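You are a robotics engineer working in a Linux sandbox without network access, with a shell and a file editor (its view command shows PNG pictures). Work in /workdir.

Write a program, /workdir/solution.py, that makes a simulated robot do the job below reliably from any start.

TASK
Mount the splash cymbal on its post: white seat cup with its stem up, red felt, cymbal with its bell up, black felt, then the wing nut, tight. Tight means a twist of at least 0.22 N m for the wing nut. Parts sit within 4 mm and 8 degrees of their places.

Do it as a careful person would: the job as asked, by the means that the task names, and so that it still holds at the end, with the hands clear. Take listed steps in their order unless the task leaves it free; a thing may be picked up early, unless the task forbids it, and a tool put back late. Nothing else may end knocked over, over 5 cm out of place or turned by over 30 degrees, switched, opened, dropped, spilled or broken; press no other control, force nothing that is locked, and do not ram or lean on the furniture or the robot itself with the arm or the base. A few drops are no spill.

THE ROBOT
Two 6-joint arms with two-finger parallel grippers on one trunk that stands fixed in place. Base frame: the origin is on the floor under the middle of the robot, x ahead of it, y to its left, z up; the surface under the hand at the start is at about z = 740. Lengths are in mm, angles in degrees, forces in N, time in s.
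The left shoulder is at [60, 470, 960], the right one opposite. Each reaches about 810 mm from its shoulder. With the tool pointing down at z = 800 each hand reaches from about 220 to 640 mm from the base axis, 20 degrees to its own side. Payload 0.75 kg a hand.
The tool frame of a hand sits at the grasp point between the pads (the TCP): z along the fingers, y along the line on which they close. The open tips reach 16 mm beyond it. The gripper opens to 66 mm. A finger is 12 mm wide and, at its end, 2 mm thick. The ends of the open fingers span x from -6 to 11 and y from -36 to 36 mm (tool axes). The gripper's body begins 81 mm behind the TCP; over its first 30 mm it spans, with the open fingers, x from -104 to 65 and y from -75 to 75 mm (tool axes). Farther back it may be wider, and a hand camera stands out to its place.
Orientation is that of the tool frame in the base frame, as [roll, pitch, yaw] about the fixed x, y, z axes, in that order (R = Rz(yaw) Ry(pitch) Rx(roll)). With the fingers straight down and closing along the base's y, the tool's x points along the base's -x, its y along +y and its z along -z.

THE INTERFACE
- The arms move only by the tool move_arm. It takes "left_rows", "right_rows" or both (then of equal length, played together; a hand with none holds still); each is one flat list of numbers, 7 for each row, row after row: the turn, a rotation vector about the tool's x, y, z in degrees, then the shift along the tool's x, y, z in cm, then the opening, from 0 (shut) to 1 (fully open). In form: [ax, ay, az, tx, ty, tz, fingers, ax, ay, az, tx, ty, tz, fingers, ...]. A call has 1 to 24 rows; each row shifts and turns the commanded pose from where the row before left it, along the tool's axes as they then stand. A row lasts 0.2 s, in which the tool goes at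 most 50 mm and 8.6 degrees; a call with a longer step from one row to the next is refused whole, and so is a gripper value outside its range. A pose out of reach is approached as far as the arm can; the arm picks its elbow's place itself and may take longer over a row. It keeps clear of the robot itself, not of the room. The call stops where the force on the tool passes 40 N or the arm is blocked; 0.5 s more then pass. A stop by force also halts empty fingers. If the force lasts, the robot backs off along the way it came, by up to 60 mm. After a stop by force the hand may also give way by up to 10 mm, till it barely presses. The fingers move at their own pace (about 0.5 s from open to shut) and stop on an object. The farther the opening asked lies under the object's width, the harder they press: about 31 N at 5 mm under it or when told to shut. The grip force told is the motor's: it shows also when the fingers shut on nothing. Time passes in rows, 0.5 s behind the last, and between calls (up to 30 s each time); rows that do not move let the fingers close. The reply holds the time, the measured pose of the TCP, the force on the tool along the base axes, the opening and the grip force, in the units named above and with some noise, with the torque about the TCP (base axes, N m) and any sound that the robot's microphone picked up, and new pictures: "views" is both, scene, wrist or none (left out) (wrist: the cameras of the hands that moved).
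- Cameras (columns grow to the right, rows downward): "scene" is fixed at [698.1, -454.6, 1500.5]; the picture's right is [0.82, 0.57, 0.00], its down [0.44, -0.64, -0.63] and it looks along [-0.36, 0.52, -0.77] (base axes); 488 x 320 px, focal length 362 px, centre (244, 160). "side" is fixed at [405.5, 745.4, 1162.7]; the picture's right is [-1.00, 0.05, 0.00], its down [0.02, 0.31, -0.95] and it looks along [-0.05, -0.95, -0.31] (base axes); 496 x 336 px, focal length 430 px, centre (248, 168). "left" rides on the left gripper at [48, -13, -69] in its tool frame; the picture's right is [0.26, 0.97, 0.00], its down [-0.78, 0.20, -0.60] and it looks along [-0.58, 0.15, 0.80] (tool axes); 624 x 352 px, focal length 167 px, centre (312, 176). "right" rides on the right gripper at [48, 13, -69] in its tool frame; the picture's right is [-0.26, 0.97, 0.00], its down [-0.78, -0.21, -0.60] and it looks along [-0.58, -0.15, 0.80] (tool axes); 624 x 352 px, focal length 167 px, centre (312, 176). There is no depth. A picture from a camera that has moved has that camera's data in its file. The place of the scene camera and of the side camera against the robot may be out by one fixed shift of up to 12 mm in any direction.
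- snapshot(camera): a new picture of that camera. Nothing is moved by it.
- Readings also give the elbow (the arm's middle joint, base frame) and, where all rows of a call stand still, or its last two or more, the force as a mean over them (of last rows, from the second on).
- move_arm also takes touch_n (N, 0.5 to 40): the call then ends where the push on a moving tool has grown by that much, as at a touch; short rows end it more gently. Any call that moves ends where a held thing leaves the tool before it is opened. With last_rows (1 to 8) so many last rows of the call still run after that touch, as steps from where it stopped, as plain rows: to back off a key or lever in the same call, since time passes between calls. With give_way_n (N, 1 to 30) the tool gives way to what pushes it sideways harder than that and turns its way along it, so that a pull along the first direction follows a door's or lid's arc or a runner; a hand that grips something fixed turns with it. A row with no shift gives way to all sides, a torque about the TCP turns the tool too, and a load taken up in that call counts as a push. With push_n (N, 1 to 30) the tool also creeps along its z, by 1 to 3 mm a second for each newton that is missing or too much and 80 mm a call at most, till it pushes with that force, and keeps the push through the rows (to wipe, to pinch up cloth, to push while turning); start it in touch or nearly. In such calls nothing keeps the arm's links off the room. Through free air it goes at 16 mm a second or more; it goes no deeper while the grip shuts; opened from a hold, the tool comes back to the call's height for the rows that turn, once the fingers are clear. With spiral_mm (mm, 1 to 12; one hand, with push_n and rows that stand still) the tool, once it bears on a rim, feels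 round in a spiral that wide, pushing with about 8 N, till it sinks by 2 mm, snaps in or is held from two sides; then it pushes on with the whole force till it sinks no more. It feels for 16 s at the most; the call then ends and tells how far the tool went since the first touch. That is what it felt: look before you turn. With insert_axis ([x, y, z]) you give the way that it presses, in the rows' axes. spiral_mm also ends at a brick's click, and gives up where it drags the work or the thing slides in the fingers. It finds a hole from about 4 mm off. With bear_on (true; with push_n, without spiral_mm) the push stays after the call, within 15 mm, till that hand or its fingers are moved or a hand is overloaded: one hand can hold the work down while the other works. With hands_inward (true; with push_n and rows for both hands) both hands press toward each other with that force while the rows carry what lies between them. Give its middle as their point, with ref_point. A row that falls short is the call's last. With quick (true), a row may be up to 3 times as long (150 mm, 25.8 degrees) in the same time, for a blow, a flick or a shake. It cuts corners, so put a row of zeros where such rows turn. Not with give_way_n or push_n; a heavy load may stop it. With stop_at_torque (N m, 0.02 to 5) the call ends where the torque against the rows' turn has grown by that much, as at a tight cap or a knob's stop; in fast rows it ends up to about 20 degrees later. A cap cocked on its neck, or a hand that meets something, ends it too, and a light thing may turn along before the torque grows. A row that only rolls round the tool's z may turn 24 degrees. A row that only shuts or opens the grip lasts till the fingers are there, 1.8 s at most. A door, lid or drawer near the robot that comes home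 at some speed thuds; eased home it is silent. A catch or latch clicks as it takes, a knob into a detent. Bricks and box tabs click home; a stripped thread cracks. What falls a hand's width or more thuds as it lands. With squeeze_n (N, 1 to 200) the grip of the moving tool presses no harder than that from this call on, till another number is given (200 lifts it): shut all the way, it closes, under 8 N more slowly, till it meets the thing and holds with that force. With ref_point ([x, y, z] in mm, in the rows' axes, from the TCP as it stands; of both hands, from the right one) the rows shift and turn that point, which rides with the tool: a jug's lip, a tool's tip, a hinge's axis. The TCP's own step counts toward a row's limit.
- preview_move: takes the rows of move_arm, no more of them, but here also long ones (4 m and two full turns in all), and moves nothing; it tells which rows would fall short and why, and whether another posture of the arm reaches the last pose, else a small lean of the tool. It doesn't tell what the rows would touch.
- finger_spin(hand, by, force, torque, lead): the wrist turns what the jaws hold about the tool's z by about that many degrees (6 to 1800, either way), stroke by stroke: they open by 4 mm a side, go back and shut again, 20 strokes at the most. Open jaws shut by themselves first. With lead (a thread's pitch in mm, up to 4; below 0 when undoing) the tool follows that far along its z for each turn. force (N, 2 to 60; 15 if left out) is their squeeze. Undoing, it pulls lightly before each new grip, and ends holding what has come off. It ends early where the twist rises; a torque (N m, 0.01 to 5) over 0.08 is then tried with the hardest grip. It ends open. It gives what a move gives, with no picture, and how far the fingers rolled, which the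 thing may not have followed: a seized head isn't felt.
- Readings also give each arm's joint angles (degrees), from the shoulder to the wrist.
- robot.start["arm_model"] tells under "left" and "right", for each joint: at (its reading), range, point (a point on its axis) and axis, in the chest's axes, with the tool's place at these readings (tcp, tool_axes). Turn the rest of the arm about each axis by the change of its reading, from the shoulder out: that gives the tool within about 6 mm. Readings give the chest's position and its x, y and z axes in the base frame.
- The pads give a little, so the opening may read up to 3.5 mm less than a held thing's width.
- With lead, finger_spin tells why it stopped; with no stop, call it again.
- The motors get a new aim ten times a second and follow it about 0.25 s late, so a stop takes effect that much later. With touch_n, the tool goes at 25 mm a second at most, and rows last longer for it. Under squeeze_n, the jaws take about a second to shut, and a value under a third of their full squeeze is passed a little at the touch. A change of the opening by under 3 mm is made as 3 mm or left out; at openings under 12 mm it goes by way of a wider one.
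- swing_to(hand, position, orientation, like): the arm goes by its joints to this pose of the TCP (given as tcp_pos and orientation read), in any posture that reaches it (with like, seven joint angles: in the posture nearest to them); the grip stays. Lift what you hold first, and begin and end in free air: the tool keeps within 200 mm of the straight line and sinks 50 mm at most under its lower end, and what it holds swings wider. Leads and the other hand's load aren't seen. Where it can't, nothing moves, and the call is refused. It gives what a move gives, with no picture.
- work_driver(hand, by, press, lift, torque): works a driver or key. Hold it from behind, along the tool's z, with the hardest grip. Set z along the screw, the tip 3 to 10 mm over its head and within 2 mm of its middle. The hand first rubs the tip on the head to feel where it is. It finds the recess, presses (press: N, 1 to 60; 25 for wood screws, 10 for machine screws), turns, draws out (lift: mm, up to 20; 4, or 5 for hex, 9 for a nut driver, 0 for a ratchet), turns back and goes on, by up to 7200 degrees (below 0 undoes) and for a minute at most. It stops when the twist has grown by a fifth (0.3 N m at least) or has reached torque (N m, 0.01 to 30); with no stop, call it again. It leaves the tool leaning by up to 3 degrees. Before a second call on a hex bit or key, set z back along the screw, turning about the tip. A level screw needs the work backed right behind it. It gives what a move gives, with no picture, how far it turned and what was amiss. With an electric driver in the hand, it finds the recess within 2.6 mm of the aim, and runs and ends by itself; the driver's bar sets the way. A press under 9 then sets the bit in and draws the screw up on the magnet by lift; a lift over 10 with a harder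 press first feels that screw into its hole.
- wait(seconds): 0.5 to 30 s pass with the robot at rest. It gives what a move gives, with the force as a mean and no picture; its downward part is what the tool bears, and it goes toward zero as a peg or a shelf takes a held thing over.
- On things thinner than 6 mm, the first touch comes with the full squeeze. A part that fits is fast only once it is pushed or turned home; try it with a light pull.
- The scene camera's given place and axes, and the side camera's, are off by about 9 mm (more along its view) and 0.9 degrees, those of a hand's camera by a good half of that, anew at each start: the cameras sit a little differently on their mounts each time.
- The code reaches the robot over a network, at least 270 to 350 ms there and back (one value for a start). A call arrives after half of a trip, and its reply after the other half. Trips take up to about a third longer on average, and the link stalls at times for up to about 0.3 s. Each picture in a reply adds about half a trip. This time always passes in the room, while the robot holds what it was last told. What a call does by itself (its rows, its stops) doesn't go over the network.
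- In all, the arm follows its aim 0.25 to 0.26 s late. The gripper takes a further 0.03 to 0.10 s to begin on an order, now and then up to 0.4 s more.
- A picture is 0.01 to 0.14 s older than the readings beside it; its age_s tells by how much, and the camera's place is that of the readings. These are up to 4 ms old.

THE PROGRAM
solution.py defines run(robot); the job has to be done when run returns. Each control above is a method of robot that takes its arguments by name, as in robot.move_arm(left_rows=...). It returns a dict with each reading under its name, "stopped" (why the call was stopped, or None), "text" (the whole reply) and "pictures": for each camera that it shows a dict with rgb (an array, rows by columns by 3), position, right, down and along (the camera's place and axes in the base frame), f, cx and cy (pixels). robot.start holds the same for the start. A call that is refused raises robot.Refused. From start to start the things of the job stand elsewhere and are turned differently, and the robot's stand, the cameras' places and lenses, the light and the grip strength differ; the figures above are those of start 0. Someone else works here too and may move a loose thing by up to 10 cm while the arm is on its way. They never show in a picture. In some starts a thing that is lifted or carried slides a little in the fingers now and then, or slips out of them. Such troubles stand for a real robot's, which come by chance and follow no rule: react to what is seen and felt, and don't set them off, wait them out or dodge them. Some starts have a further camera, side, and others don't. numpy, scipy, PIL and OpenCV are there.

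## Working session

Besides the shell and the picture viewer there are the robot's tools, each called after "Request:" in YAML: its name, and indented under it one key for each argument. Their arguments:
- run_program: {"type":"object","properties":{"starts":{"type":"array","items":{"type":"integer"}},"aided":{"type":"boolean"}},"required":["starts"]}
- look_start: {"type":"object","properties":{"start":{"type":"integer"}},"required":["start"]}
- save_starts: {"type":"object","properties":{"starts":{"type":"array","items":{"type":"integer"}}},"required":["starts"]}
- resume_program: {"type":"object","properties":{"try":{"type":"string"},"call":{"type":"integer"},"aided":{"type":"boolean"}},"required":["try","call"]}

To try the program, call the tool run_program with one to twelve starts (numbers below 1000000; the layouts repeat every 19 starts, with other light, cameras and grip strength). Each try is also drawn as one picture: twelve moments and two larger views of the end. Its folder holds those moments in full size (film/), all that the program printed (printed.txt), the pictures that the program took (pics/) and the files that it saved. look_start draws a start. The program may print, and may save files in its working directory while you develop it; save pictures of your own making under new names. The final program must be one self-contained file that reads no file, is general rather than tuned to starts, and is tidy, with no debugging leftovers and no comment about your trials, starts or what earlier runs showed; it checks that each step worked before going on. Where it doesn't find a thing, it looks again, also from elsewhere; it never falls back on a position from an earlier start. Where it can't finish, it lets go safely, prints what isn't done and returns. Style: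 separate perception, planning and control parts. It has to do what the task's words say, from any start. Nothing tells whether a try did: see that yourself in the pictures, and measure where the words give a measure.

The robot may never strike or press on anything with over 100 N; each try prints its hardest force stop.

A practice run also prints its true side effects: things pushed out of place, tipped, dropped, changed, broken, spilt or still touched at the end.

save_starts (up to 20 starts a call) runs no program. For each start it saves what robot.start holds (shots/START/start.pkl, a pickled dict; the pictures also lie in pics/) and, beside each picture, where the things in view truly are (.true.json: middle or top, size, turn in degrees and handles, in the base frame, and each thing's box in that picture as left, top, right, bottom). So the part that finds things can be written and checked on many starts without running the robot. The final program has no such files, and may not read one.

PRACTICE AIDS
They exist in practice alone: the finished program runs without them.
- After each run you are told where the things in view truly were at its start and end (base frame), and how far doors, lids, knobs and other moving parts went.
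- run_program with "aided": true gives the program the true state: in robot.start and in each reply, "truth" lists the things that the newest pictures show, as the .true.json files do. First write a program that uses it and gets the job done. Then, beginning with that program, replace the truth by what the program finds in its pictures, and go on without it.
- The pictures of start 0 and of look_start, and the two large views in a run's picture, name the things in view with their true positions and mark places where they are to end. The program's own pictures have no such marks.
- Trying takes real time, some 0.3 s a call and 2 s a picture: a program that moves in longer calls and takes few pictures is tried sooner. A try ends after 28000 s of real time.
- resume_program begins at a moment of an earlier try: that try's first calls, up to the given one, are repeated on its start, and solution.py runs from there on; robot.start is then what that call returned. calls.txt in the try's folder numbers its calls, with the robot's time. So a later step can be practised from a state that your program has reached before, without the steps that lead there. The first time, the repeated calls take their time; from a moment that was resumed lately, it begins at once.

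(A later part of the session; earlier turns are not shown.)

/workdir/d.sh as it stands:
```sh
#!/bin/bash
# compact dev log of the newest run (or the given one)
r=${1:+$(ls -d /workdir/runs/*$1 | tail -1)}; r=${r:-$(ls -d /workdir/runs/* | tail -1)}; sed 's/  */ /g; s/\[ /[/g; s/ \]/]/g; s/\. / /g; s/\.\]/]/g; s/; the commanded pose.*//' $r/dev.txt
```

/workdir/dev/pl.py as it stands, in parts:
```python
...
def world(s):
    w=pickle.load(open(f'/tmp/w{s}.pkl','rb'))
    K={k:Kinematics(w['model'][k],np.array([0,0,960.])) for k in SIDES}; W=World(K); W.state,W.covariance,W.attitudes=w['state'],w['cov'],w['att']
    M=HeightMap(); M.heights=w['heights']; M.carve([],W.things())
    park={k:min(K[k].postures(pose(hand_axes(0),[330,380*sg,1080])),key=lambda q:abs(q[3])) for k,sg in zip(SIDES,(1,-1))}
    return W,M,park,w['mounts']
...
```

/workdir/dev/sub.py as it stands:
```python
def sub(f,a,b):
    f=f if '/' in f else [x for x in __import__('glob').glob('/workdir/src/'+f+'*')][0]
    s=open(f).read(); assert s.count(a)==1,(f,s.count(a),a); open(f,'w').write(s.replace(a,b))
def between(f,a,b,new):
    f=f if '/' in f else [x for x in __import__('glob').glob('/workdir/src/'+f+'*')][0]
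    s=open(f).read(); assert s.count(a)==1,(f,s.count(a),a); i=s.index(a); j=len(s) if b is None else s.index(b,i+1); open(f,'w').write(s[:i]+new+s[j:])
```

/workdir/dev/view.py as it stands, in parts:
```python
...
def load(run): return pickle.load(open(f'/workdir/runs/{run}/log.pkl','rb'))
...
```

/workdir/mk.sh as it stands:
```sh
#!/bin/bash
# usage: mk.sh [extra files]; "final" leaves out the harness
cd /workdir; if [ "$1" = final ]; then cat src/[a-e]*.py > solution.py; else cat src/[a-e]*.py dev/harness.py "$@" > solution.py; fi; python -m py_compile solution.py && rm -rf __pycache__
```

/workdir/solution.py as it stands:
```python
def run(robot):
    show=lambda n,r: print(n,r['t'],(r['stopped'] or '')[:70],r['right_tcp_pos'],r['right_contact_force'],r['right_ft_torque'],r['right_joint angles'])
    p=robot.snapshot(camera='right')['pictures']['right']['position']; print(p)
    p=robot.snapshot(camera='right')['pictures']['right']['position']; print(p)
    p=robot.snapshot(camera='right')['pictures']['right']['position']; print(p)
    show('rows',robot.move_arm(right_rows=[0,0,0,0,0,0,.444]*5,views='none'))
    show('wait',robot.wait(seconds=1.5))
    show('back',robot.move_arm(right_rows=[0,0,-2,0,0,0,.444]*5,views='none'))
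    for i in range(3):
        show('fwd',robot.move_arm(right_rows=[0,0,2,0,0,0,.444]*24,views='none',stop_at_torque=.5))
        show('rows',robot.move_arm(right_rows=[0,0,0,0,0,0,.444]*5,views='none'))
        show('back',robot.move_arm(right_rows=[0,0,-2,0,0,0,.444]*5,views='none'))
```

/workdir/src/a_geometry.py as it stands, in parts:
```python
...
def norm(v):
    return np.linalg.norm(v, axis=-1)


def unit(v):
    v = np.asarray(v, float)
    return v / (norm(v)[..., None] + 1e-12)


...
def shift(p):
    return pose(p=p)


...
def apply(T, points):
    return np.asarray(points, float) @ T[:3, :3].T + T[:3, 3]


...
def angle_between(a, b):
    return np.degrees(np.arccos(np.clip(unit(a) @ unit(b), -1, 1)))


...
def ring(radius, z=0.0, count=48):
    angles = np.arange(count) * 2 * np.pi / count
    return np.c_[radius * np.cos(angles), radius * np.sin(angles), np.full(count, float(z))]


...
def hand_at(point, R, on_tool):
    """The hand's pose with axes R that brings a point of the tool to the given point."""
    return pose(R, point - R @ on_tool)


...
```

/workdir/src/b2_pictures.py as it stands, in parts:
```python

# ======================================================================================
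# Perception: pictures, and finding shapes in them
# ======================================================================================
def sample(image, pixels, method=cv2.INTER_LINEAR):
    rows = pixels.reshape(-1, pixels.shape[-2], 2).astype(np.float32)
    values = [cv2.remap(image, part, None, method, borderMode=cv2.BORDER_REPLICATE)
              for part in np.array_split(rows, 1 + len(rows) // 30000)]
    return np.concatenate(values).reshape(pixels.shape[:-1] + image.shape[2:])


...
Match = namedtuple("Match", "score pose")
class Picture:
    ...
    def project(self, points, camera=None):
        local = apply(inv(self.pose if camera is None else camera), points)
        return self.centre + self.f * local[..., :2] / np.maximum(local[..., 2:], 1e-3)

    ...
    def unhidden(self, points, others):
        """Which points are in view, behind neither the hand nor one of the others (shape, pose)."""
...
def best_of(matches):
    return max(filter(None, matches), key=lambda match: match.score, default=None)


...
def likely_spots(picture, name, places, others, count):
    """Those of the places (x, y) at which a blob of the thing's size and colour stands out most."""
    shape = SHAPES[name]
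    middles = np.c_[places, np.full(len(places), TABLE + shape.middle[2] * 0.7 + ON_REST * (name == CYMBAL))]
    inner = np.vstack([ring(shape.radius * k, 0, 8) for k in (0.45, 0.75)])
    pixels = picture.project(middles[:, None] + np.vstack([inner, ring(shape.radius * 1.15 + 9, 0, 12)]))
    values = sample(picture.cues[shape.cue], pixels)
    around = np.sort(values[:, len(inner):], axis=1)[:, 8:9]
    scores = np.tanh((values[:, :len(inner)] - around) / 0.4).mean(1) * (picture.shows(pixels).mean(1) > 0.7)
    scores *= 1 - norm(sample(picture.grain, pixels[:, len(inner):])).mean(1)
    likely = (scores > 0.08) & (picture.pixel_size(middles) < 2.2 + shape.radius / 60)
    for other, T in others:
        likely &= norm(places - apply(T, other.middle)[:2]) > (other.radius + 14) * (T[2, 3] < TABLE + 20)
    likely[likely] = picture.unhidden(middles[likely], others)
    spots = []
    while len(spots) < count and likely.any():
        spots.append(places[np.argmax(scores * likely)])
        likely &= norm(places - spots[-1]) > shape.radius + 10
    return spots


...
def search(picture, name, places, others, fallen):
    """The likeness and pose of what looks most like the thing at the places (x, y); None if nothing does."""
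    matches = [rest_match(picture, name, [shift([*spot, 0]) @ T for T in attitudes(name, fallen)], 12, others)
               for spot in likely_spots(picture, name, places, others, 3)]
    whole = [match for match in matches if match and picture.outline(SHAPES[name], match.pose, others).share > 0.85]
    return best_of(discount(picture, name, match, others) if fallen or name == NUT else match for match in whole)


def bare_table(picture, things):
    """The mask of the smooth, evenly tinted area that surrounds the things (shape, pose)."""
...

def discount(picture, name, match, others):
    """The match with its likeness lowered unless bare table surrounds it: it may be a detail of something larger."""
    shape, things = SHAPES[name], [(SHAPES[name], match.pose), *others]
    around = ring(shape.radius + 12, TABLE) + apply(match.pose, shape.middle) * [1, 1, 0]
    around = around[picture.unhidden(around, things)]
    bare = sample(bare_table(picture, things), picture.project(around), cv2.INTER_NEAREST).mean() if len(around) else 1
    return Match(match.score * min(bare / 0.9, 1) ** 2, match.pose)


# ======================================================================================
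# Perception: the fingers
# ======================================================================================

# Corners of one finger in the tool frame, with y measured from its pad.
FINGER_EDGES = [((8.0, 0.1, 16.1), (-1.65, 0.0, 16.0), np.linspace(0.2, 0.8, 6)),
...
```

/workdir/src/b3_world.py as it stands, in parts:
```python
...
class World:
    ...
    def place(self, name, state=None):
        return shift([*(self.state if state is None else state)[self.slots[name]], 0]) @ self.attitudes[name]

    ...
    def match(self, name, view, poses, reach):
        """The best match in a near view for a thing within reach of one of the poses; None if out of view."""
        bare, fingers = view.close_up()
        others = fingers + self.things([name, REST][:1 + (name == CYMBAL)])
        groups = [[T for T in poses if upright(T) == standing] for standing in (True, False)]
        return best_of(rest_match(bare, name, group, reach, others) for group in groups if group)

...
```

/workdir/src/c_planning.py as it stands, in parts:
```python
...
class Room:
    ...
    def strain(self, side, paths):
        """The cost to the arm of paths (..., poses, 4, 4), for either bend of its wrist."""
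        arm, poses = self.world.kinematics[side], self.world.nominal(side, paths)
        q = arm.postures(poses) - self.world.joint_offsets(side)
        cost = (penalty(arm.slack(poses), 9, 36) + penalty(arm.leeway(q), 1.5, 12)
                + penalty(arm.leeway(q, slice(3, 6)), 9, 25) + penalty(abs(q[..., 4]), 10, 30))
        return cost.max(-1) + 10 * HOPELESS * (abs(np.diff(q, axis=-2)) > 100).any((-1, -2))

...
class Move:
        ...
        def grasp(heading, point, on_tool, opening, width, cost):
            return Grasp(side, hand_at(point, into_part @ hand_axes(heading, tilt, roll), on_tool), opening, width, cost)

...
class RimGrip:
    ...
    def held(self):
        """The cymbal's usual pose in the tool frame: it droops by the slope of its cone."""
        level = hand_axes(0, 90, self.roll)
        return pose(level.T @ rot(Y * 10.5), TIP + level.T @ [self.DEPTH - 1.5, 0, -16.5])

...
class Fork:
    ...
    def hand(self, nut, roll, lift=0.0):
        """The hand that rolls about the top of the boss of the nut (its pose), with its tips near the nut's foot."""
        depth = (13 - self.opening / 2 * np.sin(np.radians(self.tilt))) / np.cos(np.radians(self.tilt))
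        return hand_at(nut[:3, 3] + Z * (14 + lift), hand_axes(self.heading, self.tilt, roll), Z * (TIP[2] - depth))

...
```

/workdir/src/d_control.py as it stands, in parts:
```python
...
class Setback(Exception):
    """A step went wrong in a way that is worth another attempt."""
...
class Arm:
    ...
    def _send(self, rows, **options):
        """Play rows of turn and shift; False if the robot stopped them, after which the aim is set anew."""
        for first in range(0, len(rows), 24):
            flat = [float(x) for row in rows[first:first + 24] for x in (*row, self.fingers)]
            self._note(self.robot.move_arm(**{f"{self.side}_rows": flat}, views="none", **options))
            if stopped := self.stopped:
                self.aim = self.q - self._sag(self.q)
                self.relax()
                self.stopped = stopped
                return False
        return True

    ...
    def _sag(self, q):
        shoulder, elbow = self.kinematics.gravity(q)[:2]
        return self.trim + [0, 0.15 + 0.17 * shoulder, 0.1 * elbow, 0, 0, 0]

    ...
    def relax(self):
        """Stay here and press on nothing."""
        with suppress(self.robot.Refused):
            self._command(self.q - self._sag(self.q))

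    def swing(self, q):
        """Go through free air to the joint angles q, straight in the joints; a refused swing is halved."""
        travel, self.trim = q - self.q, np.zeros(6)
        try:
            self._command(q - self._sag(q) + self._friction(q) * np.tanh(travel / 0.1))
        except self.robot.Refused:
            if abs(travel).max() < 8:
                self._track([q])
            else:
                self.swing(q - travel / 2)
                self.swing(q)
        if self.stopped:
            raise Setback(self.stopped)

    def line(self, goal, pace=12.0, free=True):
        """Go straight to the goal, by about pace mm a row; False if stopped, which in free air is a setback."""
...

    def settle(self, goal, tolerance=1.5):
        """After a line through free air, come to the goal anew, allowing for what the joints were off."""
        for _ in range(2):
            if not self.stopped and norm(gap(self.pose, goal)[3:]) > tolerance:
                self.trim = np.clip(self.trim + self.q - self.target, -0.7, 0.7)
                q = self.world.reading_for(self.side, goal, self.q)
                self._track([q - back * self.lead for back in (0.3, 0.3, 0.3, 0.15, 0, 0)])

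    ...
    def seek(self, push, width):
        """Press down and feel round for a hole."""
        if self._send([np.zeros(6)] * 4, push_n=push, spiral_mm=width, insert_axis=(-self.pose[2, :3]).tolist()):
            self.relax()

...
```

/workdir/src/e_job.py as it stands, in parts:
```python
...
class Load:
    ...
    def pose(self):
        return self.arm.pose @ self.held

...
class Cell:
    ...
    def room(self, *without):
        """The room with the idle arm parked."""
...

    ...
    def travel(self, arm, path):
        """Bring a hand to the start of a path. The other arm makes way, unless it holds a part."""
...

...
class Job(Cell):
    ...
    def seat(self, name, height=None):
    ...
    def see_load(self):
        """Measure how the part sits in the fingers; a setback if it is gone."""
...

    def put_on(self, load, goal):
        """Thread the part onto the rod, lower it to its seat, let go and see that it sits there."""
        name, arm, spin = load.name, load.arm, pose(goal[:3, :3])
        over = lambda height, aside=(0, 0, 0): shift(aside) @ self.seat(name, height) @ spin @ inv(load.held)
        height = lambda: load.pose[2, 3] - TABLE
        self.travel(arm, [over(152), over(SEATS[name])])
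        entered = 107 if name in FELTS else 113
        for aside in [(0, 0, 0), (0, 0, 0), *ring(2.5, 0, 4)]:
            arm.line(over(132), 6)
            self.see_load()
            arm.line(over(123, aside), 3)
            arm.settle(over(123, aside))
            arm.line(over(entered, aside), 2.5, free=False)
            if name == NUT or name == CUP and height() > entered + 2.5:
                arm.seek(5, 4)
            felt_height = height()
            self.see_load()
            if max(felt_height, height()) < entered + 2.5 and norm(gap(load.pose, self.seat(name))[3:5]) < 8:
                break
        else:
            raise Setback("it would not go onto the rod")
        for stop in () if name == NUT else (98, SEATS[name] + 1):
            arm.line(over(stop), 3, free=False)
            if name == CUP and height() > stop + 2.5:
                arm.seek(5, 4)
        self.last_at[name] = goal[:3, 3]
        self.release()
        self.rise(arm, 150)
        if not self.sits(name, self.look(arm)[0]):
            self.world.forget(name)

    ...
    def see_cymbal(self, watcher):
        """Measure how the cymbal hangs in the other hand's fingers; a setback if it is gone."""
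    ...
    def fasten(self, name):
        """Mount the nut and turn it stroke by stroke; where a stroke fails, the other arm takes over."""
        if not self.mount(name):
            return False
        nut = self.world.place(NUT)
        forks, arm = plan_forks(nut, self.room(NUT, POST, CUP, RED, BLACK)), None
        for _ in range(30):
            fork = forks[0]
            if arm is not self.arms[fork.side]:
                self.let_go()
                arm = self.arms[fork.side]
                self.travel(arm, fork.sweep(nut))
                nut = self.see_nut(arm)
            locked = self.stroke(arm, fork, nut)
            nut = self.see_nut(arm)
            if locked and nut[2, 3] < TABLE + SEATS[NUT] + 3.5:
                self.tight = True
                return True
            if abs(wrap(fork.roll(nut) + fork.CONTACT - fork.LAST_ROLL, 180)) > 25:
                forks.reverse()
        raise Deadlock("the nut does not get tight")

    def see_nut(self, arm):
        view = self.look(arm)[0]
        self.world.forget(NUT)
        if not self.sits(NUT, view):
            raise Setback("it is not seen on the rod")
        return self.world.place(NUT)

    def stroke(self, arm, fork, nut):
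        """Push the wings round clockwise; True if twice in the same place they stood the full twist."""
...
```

```bash
cd /workdir && cat dev/sub.py && python - <<'P'
import sys; sys.path.insert(0,'dev')
from sub import *
sub('d','''        """Play rows of turn and shift; False if the robot stopped them, after which the aim is set anew."""''','''        """Play rows of turn and shift; False if the robot stopped them and now holds the hand where it is."""''')
sub('d','''            if stopped := self.stopped:
                self.aim = self.q - self._sag(self.q)
                self.relax()
                self.stopped = stopped
                return False''','''            if self.stopped:
                self.aim = self.q - self._sag(self.q)
                return False''')
sub('d','''        if self._send([np.zeros(6)] * 4, push_n=push, spiral_mm=width, insert_axis=(-self.pose[2, :3]).tolist()):
            self.relax()''','''        self._send([np.zeros(6)] * 4, push_n=push, spiral_mm=width, insert_axis=(-self.pose[2, :3]).tolist())
        self.relax()''')
sub('d','''    def settle(self, goal, tolerance=1.5):
        """After a line through free air, come to the goal anew, allowing for what the joints were off."""
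        for _ in range(2):
            if not self.stopped and norm(gap(self.pose, goal)[3:]) > tolerance:''','''    def settle(self, goal, tolerance=(1.6, 1.6, 4)):
        """After a line through free air, come to the goal anew, allowing for what the joints were off."""
        for _ in range(2):
            if not self.stopped and norm(gap(self.pose, goal)[3:] / tolerance) > 1:''')
# discount only for the nut
sub('b2','''    return best_of(discount(picture, name, match, others) if fallen or name == NUT else match for match in whole)''','''    return best_of(discount(picture, name, match, others) for match in whole)''')
between('b2','def discount(','# =====','''def discount(picture, name, match, others):
    """The nut's likeness is lowered unless bare table surrounds it: any shiny detail resembles it somewhat."""
    shape, things = SHAPES[name], [(SHAPES[name], match.pose), *others]
    around = ring(shape.radius + 12, TABLE) + apply(match.pose, shape.middle) * [1, 1, 0]
    for other, T in others:
        around = around[norm(around - T[:3, 3]) > other.radius + 8]
    around = around[picture.unhidden(around, things)]
    if name != NUT or not len(around):
        return match
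    bare = sample(bare_table(picture, things), picture.project(around), cv2.INTER_NEAREST).mean()
    return Match(match.score * min(bare / 0.9, 1) ** 2, match.pose)


''')
sub('b2','''        likely &= norm(places - apply(T, other.middle)[:2]) > (other.radius + 14) * (T[2, 3] < TABLE + 20)''','''        on_foot = other is SHAPES[POST] and shape.cue != other.cue
        taken = (28 if on_foot else other.radius + 14) * (T[2, 3] < TABLE + 20)
        likely &= norm(places - apply(T, other.middle)[:2]) > taken''')
# levelling within reach
sub('c','''# ======================================================================================
# Planning: the cymbal, and''','''def level_hand(room, side, planned, held, seat):
    """The hand's axes near the planned ones that best level a part (held), as far as the arm can at the seat."""
    axis = planned @ held[:3, 2]
    angles = np.linspace(0, min(angle_between(axis, Z), 12), 5)
    options = [rot(unit(np.cross(axis, Z)) * angle) @ planned for angle in angles]
    costs = room.strain(side, np.array([[hand_at(seat[:3, 3], R, held[:3, 3])] for R in options])).min(0)
    return options[np.argmin(costs - 1.5 * angles)]


# ======================================================================================
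# Planning: the cymbal, and''')
sub('c','''        """The hand that rolls about the top of the boss of the nut (its pose), with its tips near the nut's foot."""
        depth = (13 - self.opening''','''        """The hand that rolls about the top of the boss of the nut (its pose), with its tips just clear of the felt."""
        depth = (9 + self.tilt / 9 - self.opening''')
between('e','    def put_on(','        for stop in ()','''    def put_on(self, load, goal):
        """Thread the part onto the rod, lower it to its seat, let go and see that it sits there."""
        name, arm, planned = load.name, load.arm, (goal @ load.grasp.hand)[:3, :3]

        def over(height, aside=(0, 0, 0)):
            R = level_hand(self.room(), arm.side, planned, load.held, self.seat(name))
            return hand_at(self.seat(name, height)[:3, 3] + aside, R, load.held[:3, 3])

        height = lambda: load.pose[2, 3] - TABLE
        self.travel(arm, [over(152), over(SEATS[name])])
        entered = 107 if name in FELTS else 113
        for aside in [(0, 0, 0), (0, 0, 0), *ring(2.5, 0, 4)]:
            arm.line(over(135), 6)
            self.see_load()
            if angle_between((over(135) @ load.held)[:3, 2], Z) > 12:
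                raise Setback("it has tipped in the fingers")
            arm.line(over(126, aside), 3)
            arm.settle(over(126, aside))
            arm.line(over(entered, aside), 2.5, free=False)
            if name == NUT or name == CUP and height() > entered + 2.5:
                arm.seek(5, 4)
            felt_height = height()
            self.see_load()
            if max(felt_height, height()) < entered + 2.5 and norm(gap(load.pose, self.seat(name))[3:5]) < 8:
                break
        else:
            raise Setback("it would not go onto the rod")
''')
sub('e','''            arm.line(over(132), 6)
            self.see_cymbal(watcher)
            arm.line(over(122), 3)
            arm.settle(over(122))''','''            arm.line(over(134), 6)
            self.see_cymbal(watcher)
            arm.line(over(125), 3)
            arm.settle(over(125))''')
sub('e','''        return self.world.place(NUT)

    def stroke''','''        nut = self.world.place(NUT)
        return shift(Z * max(TABLE + SEATS[NUT] - nut[2, 3], 0)) @ nut

    def stroke''')
P
./mk.sh; grep -n "def discount" -B3 -A22 src/b2_pictures.py | tail -32
```

```text
def sub(f,a,b):
    f=f if '/' in f else [x for x in __import__('glob').glob('/workdir/src/'+f+'*')][0]
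    s=open(f).read(); assert s.count(a)==1,(f,s.count(a),a); open(f,'w').write(s.replace(a,b))
def between(f,a,b,new):
    f=f if '/' in f else [x for x in __import__('glob').glob('/workdir/src/'+f+'*')][0]
    s=open(f).read(); assert s.count(a)==1,(f,s.count(a),a); i=s.index(a); j=len(s) if b is None else s.index(b,i+1); open(f,'w').write(s[:i]+new+s[j:])
226-    return cv2.dilate((votes >= 5)[labels].astype(np.uint8), np.ones((5, 5))) & picture.free
227-
228-
229:def discount(picture, name, match, others):
230-    """The nut's likeness is lowered unless bare table surrounds it: any shiny detail resembles it somewhat."""
231-    shape, things = SHAPES[name], [(SHAPES[name], match.pose), *others]
232-    around = ring(shape.radius + 12, TABLE) + apply(match.pose, shape.middle) * [1, 1, 0]
233-    for other, T in others:
234-        around = around[norm(around - T[:3, 3]) > other.radius + 8]
235-    around = around[picture.unhidden(around, things)]
236-    if name != NUT or not len(around):
237-        return match
238-    bare = sample(bare_table(picture, things), picture.project(around), cv2.INTER_NEAREST).mean()
239-    return Match(match.score * min(bare / 0.9, 1) ** 2, match.pose)
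240-
241-
242-# ======================================================================================
243-# Perception: the fingers
244-# ======================================================================================
245-
246-# Corners of one finger in the tool frame, with y measured from its pad.
247-FINGER_EDGES = [((8.0, 0.1, 16.1), (-1.65, 0.0, 16.0), np.linspace(0.2, 0.8, 6)),
248-                ((-1.65, 0.0, 16.0), (-18.1, 4.55, -30.0), np.linspace(0.08, 1, 20)),
249-                ((13.0, 12.35, -8.0), (8.0, 1.95, 16.1), np.linspace(0, 0.92, 20))]
250-FINGER_HULLS = [[(8, 0, 16), (8, 2, 16), (-1.7, 0, 16), (-1.7, 2, 16), (-28, 7, -58), (20, 7, -45),
251-                 (16, 19, -23), (-25, 40, -50)],
```

Request:
run_program:
  starts: [14,18,0]
  aided: true

```text
start 14: the program ran to its end; ended at 919 s after 396 calls; force stops 0; side effects: none; picture: runs/050_start14/film.png
truly, at the start (base frame, mm): seat cup middle [547.0, -144.0, 756.0], turned -152.0 degrees; red cymbal felt middle [535.0, 81.0, 746.0], turned -132.0 degrees; splash cymbal middle [421.0, 124.0, 794.0], turned -88.0 degrees; black cymbal felt middle [415.0, -120.0, 746.0], turned 125.0 degrees; wing nut middle [421.0, -209.0, 750.0], turned -53.0 degrees; cymbal rest middle [421.0, 124.0, 775.0], turned -88.0 degrees; amplifier leaflet middle [696.0, 170.0, 873.0], turned 90.0 degrees
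truly, at the end (base frame, mm): seat cup middle [509.0, -50.0, 826.0], turned 168.0 degrees; red cymbal felt middle [509.0, -50.0, 824.0], turned -5.0 degrees; splash cymbal middle [509.0, -50.0, 822.0], turned -45.0 degrees; black cymbal felt middle [508.0, -50.0, 838.0], turned 128.0 degrees; wing nut middle [510.0, -50.0, 857.0], turned 22.0 degrees; brass base plate middle [450.0, -465.0, 761.0], turned -90.0 degrees; white spacer middle [430.0, -605.0, 747.0], turned -90.0 degrees; pickup cover middle [555.0, -465.0, 748.0], turned -93.0 degrees

start 18: the program ran to its end; ended at 965 s after 406 calls; force stops 0; side effects: none; picture: runs/050_start18/film.png
truly, at the start (base frame, mm): seat cup middle [503.0, 135.0, 756.0], turned -179.0 degrees; red cymbal felt middle [396.0, -167.0, 746.0], turned -135.0 degrees; splash cymbal middle [452.0, 277.0, 794.0], turned -75.0 degrees; black cymbal felt middle [538.0, -54.0, 746.0], turned -135.0 degrees; wing nut middle [444.0, -71.0, 750.0], turned -139.0 degrees; cymbal rest middle [452.0, 277.0, 775.0], turned -75.0 degrees; brass base plate middle [450.0, -365.0, 761.0], turned -90.0 degrees; amplifier leaflet middle [696.0, 270.0, 873.0], turned 90.0 degrees; pickup cover middle [555.0, -365.0, 748.0], turned -93.0 degrees
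truly, at the end (base frame, mm): seat cup middle [510.0, 49.0, 826.0], turned -74.0 degrees; red cymbal felt middle [510.0, 49.0, 824.0], turned 21.0 degrees; splash cymbal middle [510.0, 50.0, 822.0], turned -75.0 degrees; black cymbal felt middle [510.0, 49.0, 838.0], turned 173.0 degrees; wing nut middle [510.0, 50.0, 856.0], turned 132.0 degrees; white spacer middle [430.0, -505.0, 747.0], turned -90.0 degrees; brass base plate middle [450.0, -365.0, 761.0], turned -90.0 degrees; cymbal rest middle [451.0, 278.0, 775.0], turned -74.0 degrees; pickup cover middle [555.0, -365.0, 748.0], turned -93.0 degrees

start 0: the program ran to its end; ended at 969 s after 417 calls; force stops 0; side effects: none; picture: runs/050_start0/film.png
truly, at the start (base frame, mm): seat cup middle [368.0, -63.0, 756.0], turned -102.0 degrees; red cymbal felt middle [554.0, -228.0, 746.0], turned -51.0 degrees; splash cymbal middle [466.0, 162.0, 794.0], turned -100.0 degrees; black cymbal felt middle [462.0, -162.0, 746.0], turned 18.0 degrees; wing nut middle [621.0, -116.0, 750.0], turned -157.0 degrees; cymbal rest middle [466.0, 162.0, 775.0], turned -100.0 degrees
truly, at the end (base frame, mm): seat cup middle [509.0, -50.0, 826.0], turned -87.0 degrees; red cymbal felt middle [508.0, -50.0, 824.0], turned -32.0 degrees; splash cymbal middle [509.0, -50.0, 822.0], turned -102.0 degrees; black cymbal felt middle [509.0, -50.0, 837.0], turned 0.0 degrees; wing nut middle [510.0, -50.0, 856.0], turned 1.0 degrees; brass base plate middle [450.0, -465.0, 761.0], turned -90.0 degrees; white spacer middle [430.0, -605.0, 747.0], turned -90.0 degrees; pickup cover middle [555.0, -465.0, 748.0], turned -93.0 degrees
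```

```bash
cd /workdir && ls runs/050_start0 runs/050_start0/film | head -40; cat > s.sh <<'P'
#!/bin/bash
# short account of runs with the given number
for r in /workdir/runs/$1*; do b=$(basename $r); echo "== $b $(grep END $r/dev.txt) strokes $(grep -c ' stroke' $r/dev.txt) stops $(grep -c '  ! move_arm stop' $r/dev.txt) seeks $(grep -c '  seek' $r/dev.txt)"; /workdir/d.sh $b | grep -E "PRINT|REFUSED|limit|blocked|Error" | cut -c1-130; /workdir/d.sh $b | grep " stroke" | tail -${2:-1} | cut -c1-200; done
P
chmod +x s.sh; ./s.sh 050 2
```

```text
runs/050_start0:
calls.txt
dev.txt
film
film.png
log.pkl
pics
printed.txt
solution.py

runs/050_start0/film:
00_0s.png
01_35s.png
02_80s.png
03_122s.png
04_179s.png
05_224s.png
06_311s.png
07_387s.png
08_543s.png
09_753s.png
10_837s.png
11_969s.png
== 050_start0 #417 END t 969.0 strokes 13 stops 8 seeks 1
#396 stroke r False from -55 -7:-0.08 41:-0.08 89:-0.09 137:-0.07 155:-0.14 off [1.4 3.6 8.2]
#412 stroke r True from -61 -12:-0.04 36:-0.08 40:0.02! 77:-0.27 91:-0.13! 90:-0.09! off [-1.4 0.2 -0.6]
== 050_start14 #396 END t 918.6 strokes 14 stops 4 seeks 1
#376 stroke r False from -60 -12:-0.02 36:-0.06 84:-0.13 132:-0.05 155:-0.05 off [-1.6 0.8 1.4]
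#391 stroke r True from -59 -11:0.00 37:-0.02 49:-0.04! 70:-0.06! 71:-0.11! off [0.2 0.1 -2.5]
== 050_start18 #405 END t 965.2 strokes 15 stops 3 seeks 2
#65 REFUSED swing_to it found no way there; nothing moved
#388 stroke l False from -53 -5:-0.09 43:0.01 90:-0.23 129:-0.34 155:0.00 off [-0.2 -0.1 -2.7]
#400 stroke l True from -53 -5:-0.06 43:-0.02 59:-0.01! 58:-0.24! off [-1.1 -0.1 -1.4]
```

Request:
run_program:
  starts: [1,2,3,4,5,6,10]
  aided: true

```text
start 1: the program ran to its end; ended at 893 s after 376 calls; force stops 0; side effects: none; picture: runs/051_start1/film.png
truly, at the start (base frame, mm): seat cup middle [379.0, 36.0, 756.0], turned 58.0 degrees; red cymbal felt middle [463.0, 203.0, 746.0], turned -75.0 degrees; splash cymbal middle [469.0, 321.0, 794.0], turned -111.0 degrees; black cymbal felt middle [352.0, -152.0, 746.0], turned -17.0 degrees; wing nut middle [506.0, -117.0, 750.0], turned -67.0 degrees; cymbal rest middle [469.0, 321.0, 775.0], turned -111.0 degrees; amplifier leaflet middle [696.0, 320.0, 873.0], turned 90.0 degrees; brass base plate middle [450.0, -315.0, 761.0], turned -90.0 degrees
truly, at the end (base frame, mm): seat cup middle [510.0, 100.0, 826.0], turned 165.0 degrees; red cymbal felt middle [510.0, 100.0, 824.0], turned 174.0 degrees; splash cymbal middle [510.0, 101.0, 822.0], turned -112.0 degrees; black cymbal felt middle [510.0, 101.0, 837.0], turned 82.0 degrees; wing nut middle [510.0, 100.0, 856.0], turned -97.0 degrees; white spacer middle [430.0, -455.0, 747.0], turned -90.0 degrees; cymbal rest middle [469.0, 321.0, 775.0], turned -112.0 degrees; brass base plate middle [450.0, -315.0, 761.0], turned -90.0 degrees; pickup cover middle [555.0, -315.0, 748.0], turned -93.0 degrees

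start 2: the program ran to its end; ended at 163 s after 106 calls; force stops 0; side effects: none; picture: runs/051_start2/film.png
truly, at the start (base frame, mm): seat cup middle [382.0, -41.0, 756.0], turned 104.0 degrees; red cymbal felt middle [390.0, -314.0, 746.0], turned 42.0 degrees; splash cymbal middle [383.0, 144.0, 794.0], turned -109.0 degrees; black cymbal felt middle [423.0, -121.0, 746.0], turned 49.0 degrees; wing nut middle [608.0, -98.0, 750.0], turned -62.0 degrees; cymbal rest middle [383.0, 144.0, 775.0], turned -109.0 degrees; brass base plate middle [450.0, -465.0, 761.0], turned -90.0 degrees
truly, at the end (base frame, mm): seat cup middle [382.0, -41.0, 756.0], turned 104.0 degrees; red cymbal felt middle [390.0, -314.0, 746.0], turned 42.0 degrees; splash cymbal middle [383.0, 144.0, 794.0], turned -109.0 degrees; black cymbal felt middle [423.0, -121.0, 746.0], turned 49.0 degrees; wing nut middle [608.0, -98.0, 750.0], turned -62.0 degrees; brass base plate middle [450.0, -465.0, 761.0], turned -90.0 degrees; white spacer middle [430.0, -605.0, 747.0], turned -90.0 degrees; pickup cover middle [555.0, -465.0, 748.0], turned -93.0 degrees
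wing nut: it lies where no hand can take it; trying again
wing nut: it is no longer where it was; trying again
wing nut: it is no longer where it was; trying again
wing nut: it is no longer where it was; trying again
wing nut: it is no longer where it was; trying again
wing nut: it is no longer where it was; trying again
wing nut: it is no longer where it was; trying again
wing nut: it is no longer where it was; trying again
wing nut: it is no longer where it was; trying again
wing nut: it is no longer where it was; trying again
Stopped: the wing nut could not be handled. Not done: seat cup not mounted, red felt not mounted, cymbal not mounted, black felt not mounted, wing nut not mounted, wing nut not tight.

start 3: the program ran to its end; ended at 1031 s after 443 calls; force stops 0; side effects: none; picture: runs/051_start3/film.png
truly, at the start (base frame, mm): seat cup middle [486.0, -194.0, 756.0], turned 142.0 degrees; red cymbal felt middle [512.0, -323.0, 746.0], turned -65.0 degrees; splash cymbal middle [398.0, 134.0, 794.0], turned -108.0 degrees; black cymbal felt middle [581.0, -127.0, 746.0], turned 35.0 degrees; wing nut middle [364.0, -281.0, 750.0], turned 54.0 degrees; brass base plate middle [450.0, -465.0, 761.0], turned -90.0 degrees; cymbal rest middle [398.0, 134.0, 775.0], turned -108.0 degrees; pickup cover middle [555.0, -465.0, 748.0], turned -93.0 degrees; pickup leaflet middle [724.0, -380.0, 873.0], turned -90.0 degrees; white spacer middle [430.0, -605.0, 747.0], turned -90.0 degrees
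truly, at the end (base frame, mm): seat cup middle [510.0, -50.0, 826.0], turned 172.0 degrees; red cymbal felt middle [510.0, -50.0, 824.0], turned 66.0 degrees; splash cymbal middle [510.0, -50.0, 822.0], turned -51.0 degrees; black cymbal felt middle [510.0, -50.0, 837.0], turned 43.0 degrees; wing nut middle [510.0, -50.0, 856.0], turned 18.0 degrees; brass base plate middle [450.0, -465.0, 761.0], turned -90.0 degrees; white spacer middle [430.0, -605.0, 747.0], turned -90.0 degrees; pickup cover middle [555.0, -465.0, 748.0], turned -93.0 degrees
wing nut: it is no longer where it was; trying again

start 4: the program ran to its end; ended at 1012 s after 424 calls; force stops 0; side effects: none; picture: runs/051_start4/film.png
truly, at the start (base frame, mm): seat cup middle [487.0, 168.0, 756.0], turned 114.0 degrees; red cymbal felt middle [587.0, -141.0, 746.0], turned 157.0 degrees; splash cymbal middle [450.0, 50.0, 794.0], turned -75.0 degrees; black cymbal felt middle [392.0, -307.0, 746.0], turned -177.0 degrees; wing nut middle [417.0, -55.0, 750.0], turned 54.0 degrees; cymbal rest middle [450.0, 50.0, 775.0], turned -75.0 degrees; brass base plate middle [450.0, -465.0, 761.0], turned -90.0 degrees; amplifier leaflet middle [696.0, 170.0, 873.0], turned 90.0 degrees; pickup cover middle [555.0, -465.0, 748.0], turned -93.0 degrees; pickup leaflet middle [724.0, -380.0, 873.0], turned -90.0 degrees
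truly, at the end (base frame, mm): seat cup middle [510.0, -50.0, 826.0], turned 144.0 degrees; red cymbal felt middle [511.0, -49.0, 824.0], turned 118.0 degrees; splash cymbal middle [510.0, -49.0, 822.0], turned -105.0 degrees; black cymbal felt middle [509.0, -50.0, 838.0], turned -65.0 degrees; wing nut middle [510.0, -50.0, 856.0], turned -64.0 degrees; brass base plate middle [450.0, -465.0, 761.0], turned -90.0 degrees; white spacer middle [430.0, -605.0, 747.0], turned -90.0 degrees; pickup cover middle [555.0, -465.0, 748.0], turned -93.0 degrees
wing nut: it is no longer where it was; trying again

start 5: the program ran to its end; ended at 1054 s after 442 calls; force stops 0; side effects: none; picture: runs/051_start5/film.png
truly, at the start (base frame, mm): seat cup middle [457.0, 167.0, 756.0], turned -30.0 degrees; red cymbal felt middle [537.0, -55.0, 746.0], turned -101.0 degrees; splash cymbal middle [501.0, 327.0, 794.0], turned -87.0 degrees; black cymbal felt middle [447.0, 44.0, 746.0], turned 51.0 degrees; wing nut middle [560.0, 163.0, 750.0], turned -52.0 degrees; cymbal rest middle [501.0, 327.0, 775.0], turned -87.0 degrees
truly, at the end (base frame, mm): seat cup middle [560.0, 100.0, 826.0], turned -29.0 degrees; red cymbal felt middle [561.0, 100.0, 824.0], turned -49.0 degrees; splash cymbal middle [561.0, 99.0, 822.0], turned -87.0 degrees; black cymbal felt middle [560.0, 99.0, 837.0], turned 1.0 degrees; wing nut middle [560.0, 100.0, 856.0], turned -75.0 degrees; white spacer middle [480.0, -455.0, 747.0], turned -90.0 degrees; cymbal rest middle [502.0, 328.0, 775.0], turned -87.0 degrees; brass base plate middle [500.0, -315.0, 761.0], turned -90.0 degrees
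wing nut: it is no longer where it was; trying again

start 6: the program ran to its end; ended at 1014 s after 431 calls; force stops 1, the hardest at 40 N; side effects: none; picture: runs/051_start6/film.png
truly, at the start (base frame, mm): seat cup middle [503.0, -126.0, 756.0], turned -46.0 degrees; red cymbal felt middle [537.0, -196.0, 746.0], turned -68.0 degrees; splash cymbal middle [391.0, 102.0, 794.0], turned -91.0 degrees; black cymbal felt middle [392.0, -21.0, 746.0], turned 133.0 degrees; wing nut middle [384.0, -120.0, 750.0], turned -50.0 degrees; cymbal rest middle [391.0, 102.0, 775.0], turned -91.0 degrees; amplifier leaflet middle [696.0, 170.0, 873.0], turned 90.0 degrees
truly, at the end (base frame, mm): seat cup middle [510.0, -50.0, 826.0], turned -64.0 degrees; red cymbal felt middle [511.0, -50.0, 824.0], turned -83.0 degrees; splash cymbal middle [511.0, -50.0, 822.0], turned -160.0 degrees; black cymbal felt middle [510.0, -50.0, 838.0], turned 66.0 degrees; wing nut middle [510.0, -50.0, 857.0], turned -26.0 degrees; brass base plate middle [450.0, -465.0, 761.0], turned -90.0 degrees; white spacer middle [430.0, -605.0, 747.0], turned -90.0 degrees; pickup cover middle [555.0, -465.0, 748.0], turned -93.0 degrees
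seat cup: it is no longer where it was; trying again

start 10: the program ran to its end; ended at 1074 s after 441 calls; force stops 0; side effects: none; picture: runs/051_start10/film.png
truly, at the start (base frame, mm): seat cup middle [475.0, -29.0, 756.0], turned -168.0 degrees; red cymbal felt middle [437.0, -123.0, 746.0], turned 44.0 degrees; splash cymbal middle [386.0, 237.0, 794.0], turned -105.0 degrees; black cymbal felt middle [518.0, -148.0, 746.0], turned -63.0 degrees; wing nut middle [357.0, -26.0, 750.0], turned 26.0 degrees; cymbal rest middle [386.0, 237.0, 775.0], turned -105.0 degrees; brass base plate middle [450.0, -365.0, 761.0], turned -90.0 degrees; pickup cover middle [555.0, -365.0, 748.0], turned -93.0 degrees
truly, at the end (base frame, mm): seat cup middle [510.0, 51.0, 826.0], turned 91.0 degrees; red cymbal felt middle [510.0, 50.0, 824.0], turned -51.0 degrees; splash cymbal middle [510.0, 50.0, 822.0], turned 108.0 degrees; black cymbal felt middle [510.0, 52.0, 838.0], turned 87.0 degrees; wing nut middle [510.0, 50.0, 856.0], turned -148.0 degrees; white spacer middle [430.0, -505.0, 747.0], turned -90.0 degrees; brass base plate middle [450.0, -365.0, 761.0], turned -90.0 degrees; cymbal rest middle [386.0, 237.0, 775.0], turned -105.0 degrees; pickup cover middle [555.0, -365.0, 748.0], turned -93.0 degrees
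red felt: stopped (right hand): the held thing left the tool; the commanded pose is now the measured one; trying again
```

```bash
cd /workdir && ./s.sh 051 1 | grep -v "no longer" | cut -c1-170; ./d.sh 051_start2 | head -60 | cut -c1-170
```

```text
== 051_start1 #375 END t 892.4 strokes 14 stops 8 seeks 2
#45 REFUSED swing_to it found no way there; nothing moved
#370 stroke l True from -57 -10:-0.07 39:-0.04 80:-0.19! 107:-0.26! 107:-0.20! off [0.3 0.5 0.8]
== 051_start10 #441 END t 1073.4 strokes 15 stops 12 seeks 3
#95 PRINT red felt: stopped (right hand): the held thing left the tool
#436 stroke r True from -60 -11:-0.01 35:-0.36 70:0.04! 68:-0.04! 71:0.00! 74:-0.05! 72:-0.03! off [-1.2 -2.7 -1.5]
== 051_start2 #106 END t 163.2 strokes 0 stops 0 seeks 0
#30 PRINT wing nut: it lies where no hand can take it; trying again
#103 PRINT Stopped: the wing nut could not be handled Not done: seat cup not mounted, red felt not mounted, cymbal not mounted, bl
== 051_start3 #440 END t 1030.7 strokes 14 stops 15 seeks 2
#66 REFUSED swing_to it found no way there; nothing moved
#66 REFUSED swing_to it found no way there; nothing moved
#67 REFUSED swing_to it found no way there; nothing moved
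#435 stroke r True from -54 -6:-0.05 39:-0.05! 78:-0.16! 78:-0.16! off [0.2 -1.7 2.5]
== 051_start4 #424 END t 1011.6 strokes 14 stops 8 seeks 1
#419 stroke r True from -62 -23:-0.24! -22:-0.22! off [2 1.5 3]
== 051_start5 #441 END t 1053.9 strokes 14 stops 6 seeks 2
#104 REFUSED swing_to it found no way there; nothing moved
#436 stroke l True from -64 -16:-0.07 32:-0.02 80:-0.04 91:-0.16! 84:-0.02! 91:-0.13! off [-2.5 -2.9 4.4]
== 051_start6 #428 END t 1014.0 strokes 15 stops 14 seeks 1
#45 REFUSED swing_to it found no way there; nothing moved
#45 REFUSED swing_to it found no way there; nothing moved
#45 REFUSED swing_to it found no way there; nothing moved
#271 ! move_arm stopped in row 24 (right hand): the force on the tool passed its limit at 40 N (the readin
#423 stroke r True from -122 -74:-0.19 -60:-0.22! -63:-0.16! -62:-0.17! off [-3.2 2.8 -2]
#26 find post [520.4 -48.8 742.4] y-0 t0 
#26 find cymbal [370 146.8 793.7] y0 t0 true [383 144 794] y-109 t0 z44
#26 find red felt [395.6 -312.6 746] y-0 t0 true [390 -314 746] y42 t0 z0
#26 find black felt [408.2 -115.8 746] y-0 t0 true [423 -121 746] y49 t0 z0
#26 find seat cup [388.1 -27.9 756] y0 t0 true [382 -41 756] y104 t0 z0
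#26 look l [363 304 1053] corr [3.4 3.9 2.8] PY
#26 look l [403 130 1052] corr [-1 -2.6 -1.2] PYBC
#26 look l [404 90 1043] corr [2.1 -1.3 -0.1] PYC
#26 look l [475 142 1047] corr [0 0.1 0.3] PYRB
#26 look l [405 90 1044] corr [-0.4 0.2 0.5] PYRBC
#26 look l [339 -22 1045] corr [-0.2 -0.1 0.5] PYRBC
#26 look r [359 -301 1053] corr [-1.1 -1.1 2.9] PRB
#26 look r [402 -132 1050] corr [3.9 -0.4 -1.4] PYRBC
#26 look r [400 -92 1042] corr [0.3 2.1 0.5] PRBC
#26 look r [472 -143 1045] corr [0.5 -0.3 0.3] PYBC
#26 look r [402 -92 1043] corr [-0.5 -0.3 -0.4] PYBC
#26 look r [337 18 1042] corr [-0.6 0.7 -0.2] PYBC
#26 find wing nut [515.4 -73 750.5] y179 t90 true [608 -98 750] y-62 t90 z0
#30 look l [506 -29 845] corr [0.3 -0.7 -1.6] PRB
#30 match wing nut [0.37, 0.42] [498.4 -62.4 750.5] y-163 t90 true [608 -98 750] y-62 t90 z0
#30 PLAN cymbal right 90 75 65 4
#30 PLAN cymbal right -90 75 60 3
#30 STEP wing nut make_ready
#30 PLAN wing nut right 455 w13 t17 h48 at [502.1 -74.3] -> (array([385 , -197.5]), 'lie') t36 h-165
#30 PRINT wing nut: it lies where no hand can take it; trying again
#36 look l [500 -17 924] corr [-0.1 -0.1 0.1] PR
#36 onpost wing nut 0.24 [0.9 -0.2 1.3] y138 t1 true [608 -98 750] y-62 t90 z0
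#36 PLAN wing nut left 7 w20 t39 h-43 at [511.2 -48.4] -> (array([385., 300]), 'up') t39 h-140
#39 look l [491 -29 1018] corr [-0.1 0.2 0.1] 
#39 match wing nut [0.12] [511.6 -39.7 857.3] y150 t1 true [608 -98 750] y-62 t90 z0
#39 PRINT wing nut: it is no longer where it was; trying again
#44 look l [501 -17 922] corr [-0.1 -0.1 -0.2] PR
#44 onpost wing nut 0.24 [0 1.1 -0.9] y139 t1 true [608 -98 750] y-62 t90 z0
#44 PLAN wing nut left 7 w20 t39 h-41 at [511.1 -48.3] -> (array([385., 300]), 'up') t39 h-140
#47 look l [492 -28 1019] corr [-0 0.1 0.1] 
#47 match wing nut [0.09] [512.2 -40.8 855.1] y125 t1 true [608 -98 750] y-62 t90 z0
#47 PRINT wing nut: it is no longer where it was; trying again
#52 look l [501 -16 924] corr [-0.2 -0.2 -0.4] PR
#52 onpost wing nut 0.26 [-0.4 0.6 -0.1] y136 t1 true [608 -98 750] y-62 t90 z0
#52 PLAN wing nut left 7 w20 t39 h-43 at [511 -48.2] -> (array([385., 300]), 'up') t39 h-140
#55 look l [491 -28 1016] corr [0.1 0.2 0.2] 
#55 match wing nut [0.15] [512.6 -41 855.9] y153 t1 true [608 -98 750] y-62 t90 z0
#55 PRINT wing nut: it is no longer where it was; trying again
#60 look l [501 -16 924] corr [-0 -0 -0] PR
#60 onpost wing nut 0.23 [0.9 0.8 0.5] y140 t1 true [608 -98 750] y-62 t90 z0
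#60 PLAN wing nut left 7 w20 t38 h-41 at [511 -48.2] -> (array([385., 300]), 'up') t39 h-140
#63 look l [492 -28 1018] corr [0 0.1 0.1] 
#63 match wing nut [0.15] [511.1 -39.9 856.5] y125 t1 true [608 -98 750] y-62 t90 z0
#63 PRINT wing nut: it is no longer where it was; trying again
#68 look l [500 -16 922] corr [0.1 0 -0.1] PR
#68 onpost wing nut 0.23 [-0.7 -1.3 0] y133 t2 true [608 -98 750] y-62 t90 z0
#68 PLAN wing nut left 7 w20 t37 h-48 at [511 -48.2] -> (array([385., 300]), 'up') t39 h-140
#71 look l [492 -28 1016] corr [0 0 0.1] R
#71 match wing nut [0.1] [515.2 -42.7 856] y143 t2 true [608 -98 750] y-62 t90 z0
#71 PRINT wing nut: it is no longer where it was; trying again
#76 look l [501 -15 922] corr [-0.2 -0 -0.2] PR
#76 onpost wing nut 0.21 [-0.9 -0.6 3.2] y133 t1 true [608 -98 750] y-62 t90 z0
#76 PLAN wing nut left 7 w20 t35 h-47 at [511 -48] -> (array([385., 300]), 'up') t34 h-140
#79 look l [491 -28 1022] corr [0.1 0.1 0.2] R
#79 match wing nut [0.13] [510.2 -39.5 859.2] y145 t1 true [608 -98 750] y-62 t90 z0
```

```bash
cd /workdir && for n in "wing nut" "seat cup" "red felt" "black felt"; do echo "$n: $(cat runs/04[2-4]_*/dev.txt runs/05*/dev.txt | grep "onpost $n" | sed "s/.*onpost $n //" | awk '{print $1}' | sort -n | awk '{a[NR]=$1} END{for(i=1;i<=NR&&i<=26;i++) printf "%s ",a[i]; print "... med",a[int(NR/2)],"n",NR}')"; done; cat runs/04[2-4]_*/dev.txt runs/05*/dev.txt | grep -E "onpost wing nut 0.([12]|3[0-6])" | sed 's/  */ /g' | cut -c1-120 | tail -22;  ./d.sh 051_start10 | grep -E "^#(8[0-9]|9[0-9]|10[0-9]) " | cut -c1-170
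```

```text
wing nut: 0.21 0.21 0.23 0.23 0.24 0.24 0.24 0.24 0.26 0.31 0.33 0.34 0.35 0.36 0.39 0.39 0.39 0.39 0.40 0.40 0.40 0.40 0.40 0.40 0.41 0.41 ... med 0.50 n 315
seat cup: 0.43 0.73 0.74 0.74 0.75 0.79 0.79 0.81 0.81 0.82 0.82 0.83 0.83 0.84 0.84 0.85 0.86 0.86 0.87 0.88 ... med 0.82 n 20
red felt: 0.13 0.19 0.32 0.73 0.75 0.77 0.84 0.87 0.87 0.88 0.88 0.88 0.88 0.88 0.89 0.89 0.89 0.89 0.89 0.89 0.89 0.90 0.91 ... med 0.88 n 23
black felt: 0.63 0.74 0.77 0.77 0.80 0.81 0.82 0.83 0.84 0.84 0.86 0.86 0.86 0.87 0.87 0.87 0.88 0.89 0.89 ... med 0.84 n 19
#321 onpost wing nut 0.34 [-0.5 -0.5 4. ] y46 t2 true [510 100 862] y-132 t0 z109
#415 onpost wing nut 0.36 [-1.9 -2.3 -1.4] y26 t3 true [510 100 857] y-153 t0 z104
#535 onpost wing nut 0.35 [ 1.2 0.2 -1.4] y2 t1 true [560 0 856] y-178 t0 z103
#36 onpost wing nut 0.24 [ 0.9 -0.2 1.3] y138 t1 true [608 -98 750] y-62 t90 z0
#44 onpost wing nut 0.24 [ 0. 1.1 -0.9] y139 t1 true [608 -98 750] y-62 t90 z0
#52 onpost wing nut 0.26 [-0.4 0.6 -0.1] y136 t1 true [608 -98 750] y-62 t90 z0
#60 onpost wing nut 0.23 [0.9 0.8 0.5] y140 t1 true [608 -98 750] y-62 t90 z0
#68 onpost wing nut 0.23 [-0.7 -1.3 0. ] y133 t2 true [608 -98 750] y-62 t90 z0
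#76 onpost wing nut 0.21 [-0.9 -0.6 3.2] y133 t1 true [608 -98 750] y-62 t90 z0
#84 onpost wing nut 0.21 [1.1 2. 0.2] y139 t3 true [608 -98 750] y-62 t90 z0
#92 onpost wing nut 0.24 [-0.7 -1.2 2.4] y132 t2 true [608 -98 750] y-62 t90 z0
#100 onpost wing nut 0.24 [2. 1.3 0.9] y138 t4 true [608 -98 750] y-62 t90 z0
#370 onpost wing nut 0.31 [-1.1 -2.2 -0.4] y107 t2 true [510 -50 858] y107 t0 z105
#396 onpost wing nut 0.33 [-1.3 -2.1 -1.2] y110 t1 true [510 -50 857] y110 t0 z104
#82 look r [508 37 907] corr [-0.3 -0.4 0.1] PY
#82 onpost seat cup 0.81 [0.1 0.2 0.3] y-1 t1 true [510 50 826] y-129 t0 z70
#82 STEP red felt mount
#82 PLAN red felt right 1 w33 t34 h0 at [440.6 -127.1] -> post t34 h50
#85 look r [418 -143 909] corr [-1.1 -0.8 -1.1] PRBC
#87 look r [437 -128 809] corr [-0.3 0 -0.1] PRB
#89 look r [436 -127 775] corr [0.1 0.2 -0.1] PRB
#90 move r contact [435.9 -126.9 760] miss [0.3 0.1 0 -0.1 0.2 -0.3] F [-3.6 -2.4 2.4]
#91 grip 35.1
#93 look r [436 -128 798] corr [0.1 0.2 0.1] P
#93 hand red felt 0.97 d [-0 0.5 0.3 -0.5 -0.5 -0] [441.2 -128.9 784] y-0 t1 true [437 -125 784] y43 t0 z38 op 34.8
#95 ! swing_to stopped (right hand): the held thing left the tool
#95 PRINT red felt: stopped (right hand): the held thing left the tool
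#96 move r [484.6 -12.1 934.8] miss [0.7 -1 0.1 -3.3 -2.8 14.7] F [0.2 0.1 -1.6]
#99 move r contact [436.5 -126.2 762.4] miss [0.1 0.2 0 0.6 0.7 0.4] F [-2.6 -2.4 1.7]
#104 route 3
#109 look l [431 -86 831] corr [0.3 -0.1 0.1] PBCr
#109 match red felt [0.02, 0.04] [453.7 -123.4 758.7] y-176 t90 true [464 -47 746] y50 t0 z0
```

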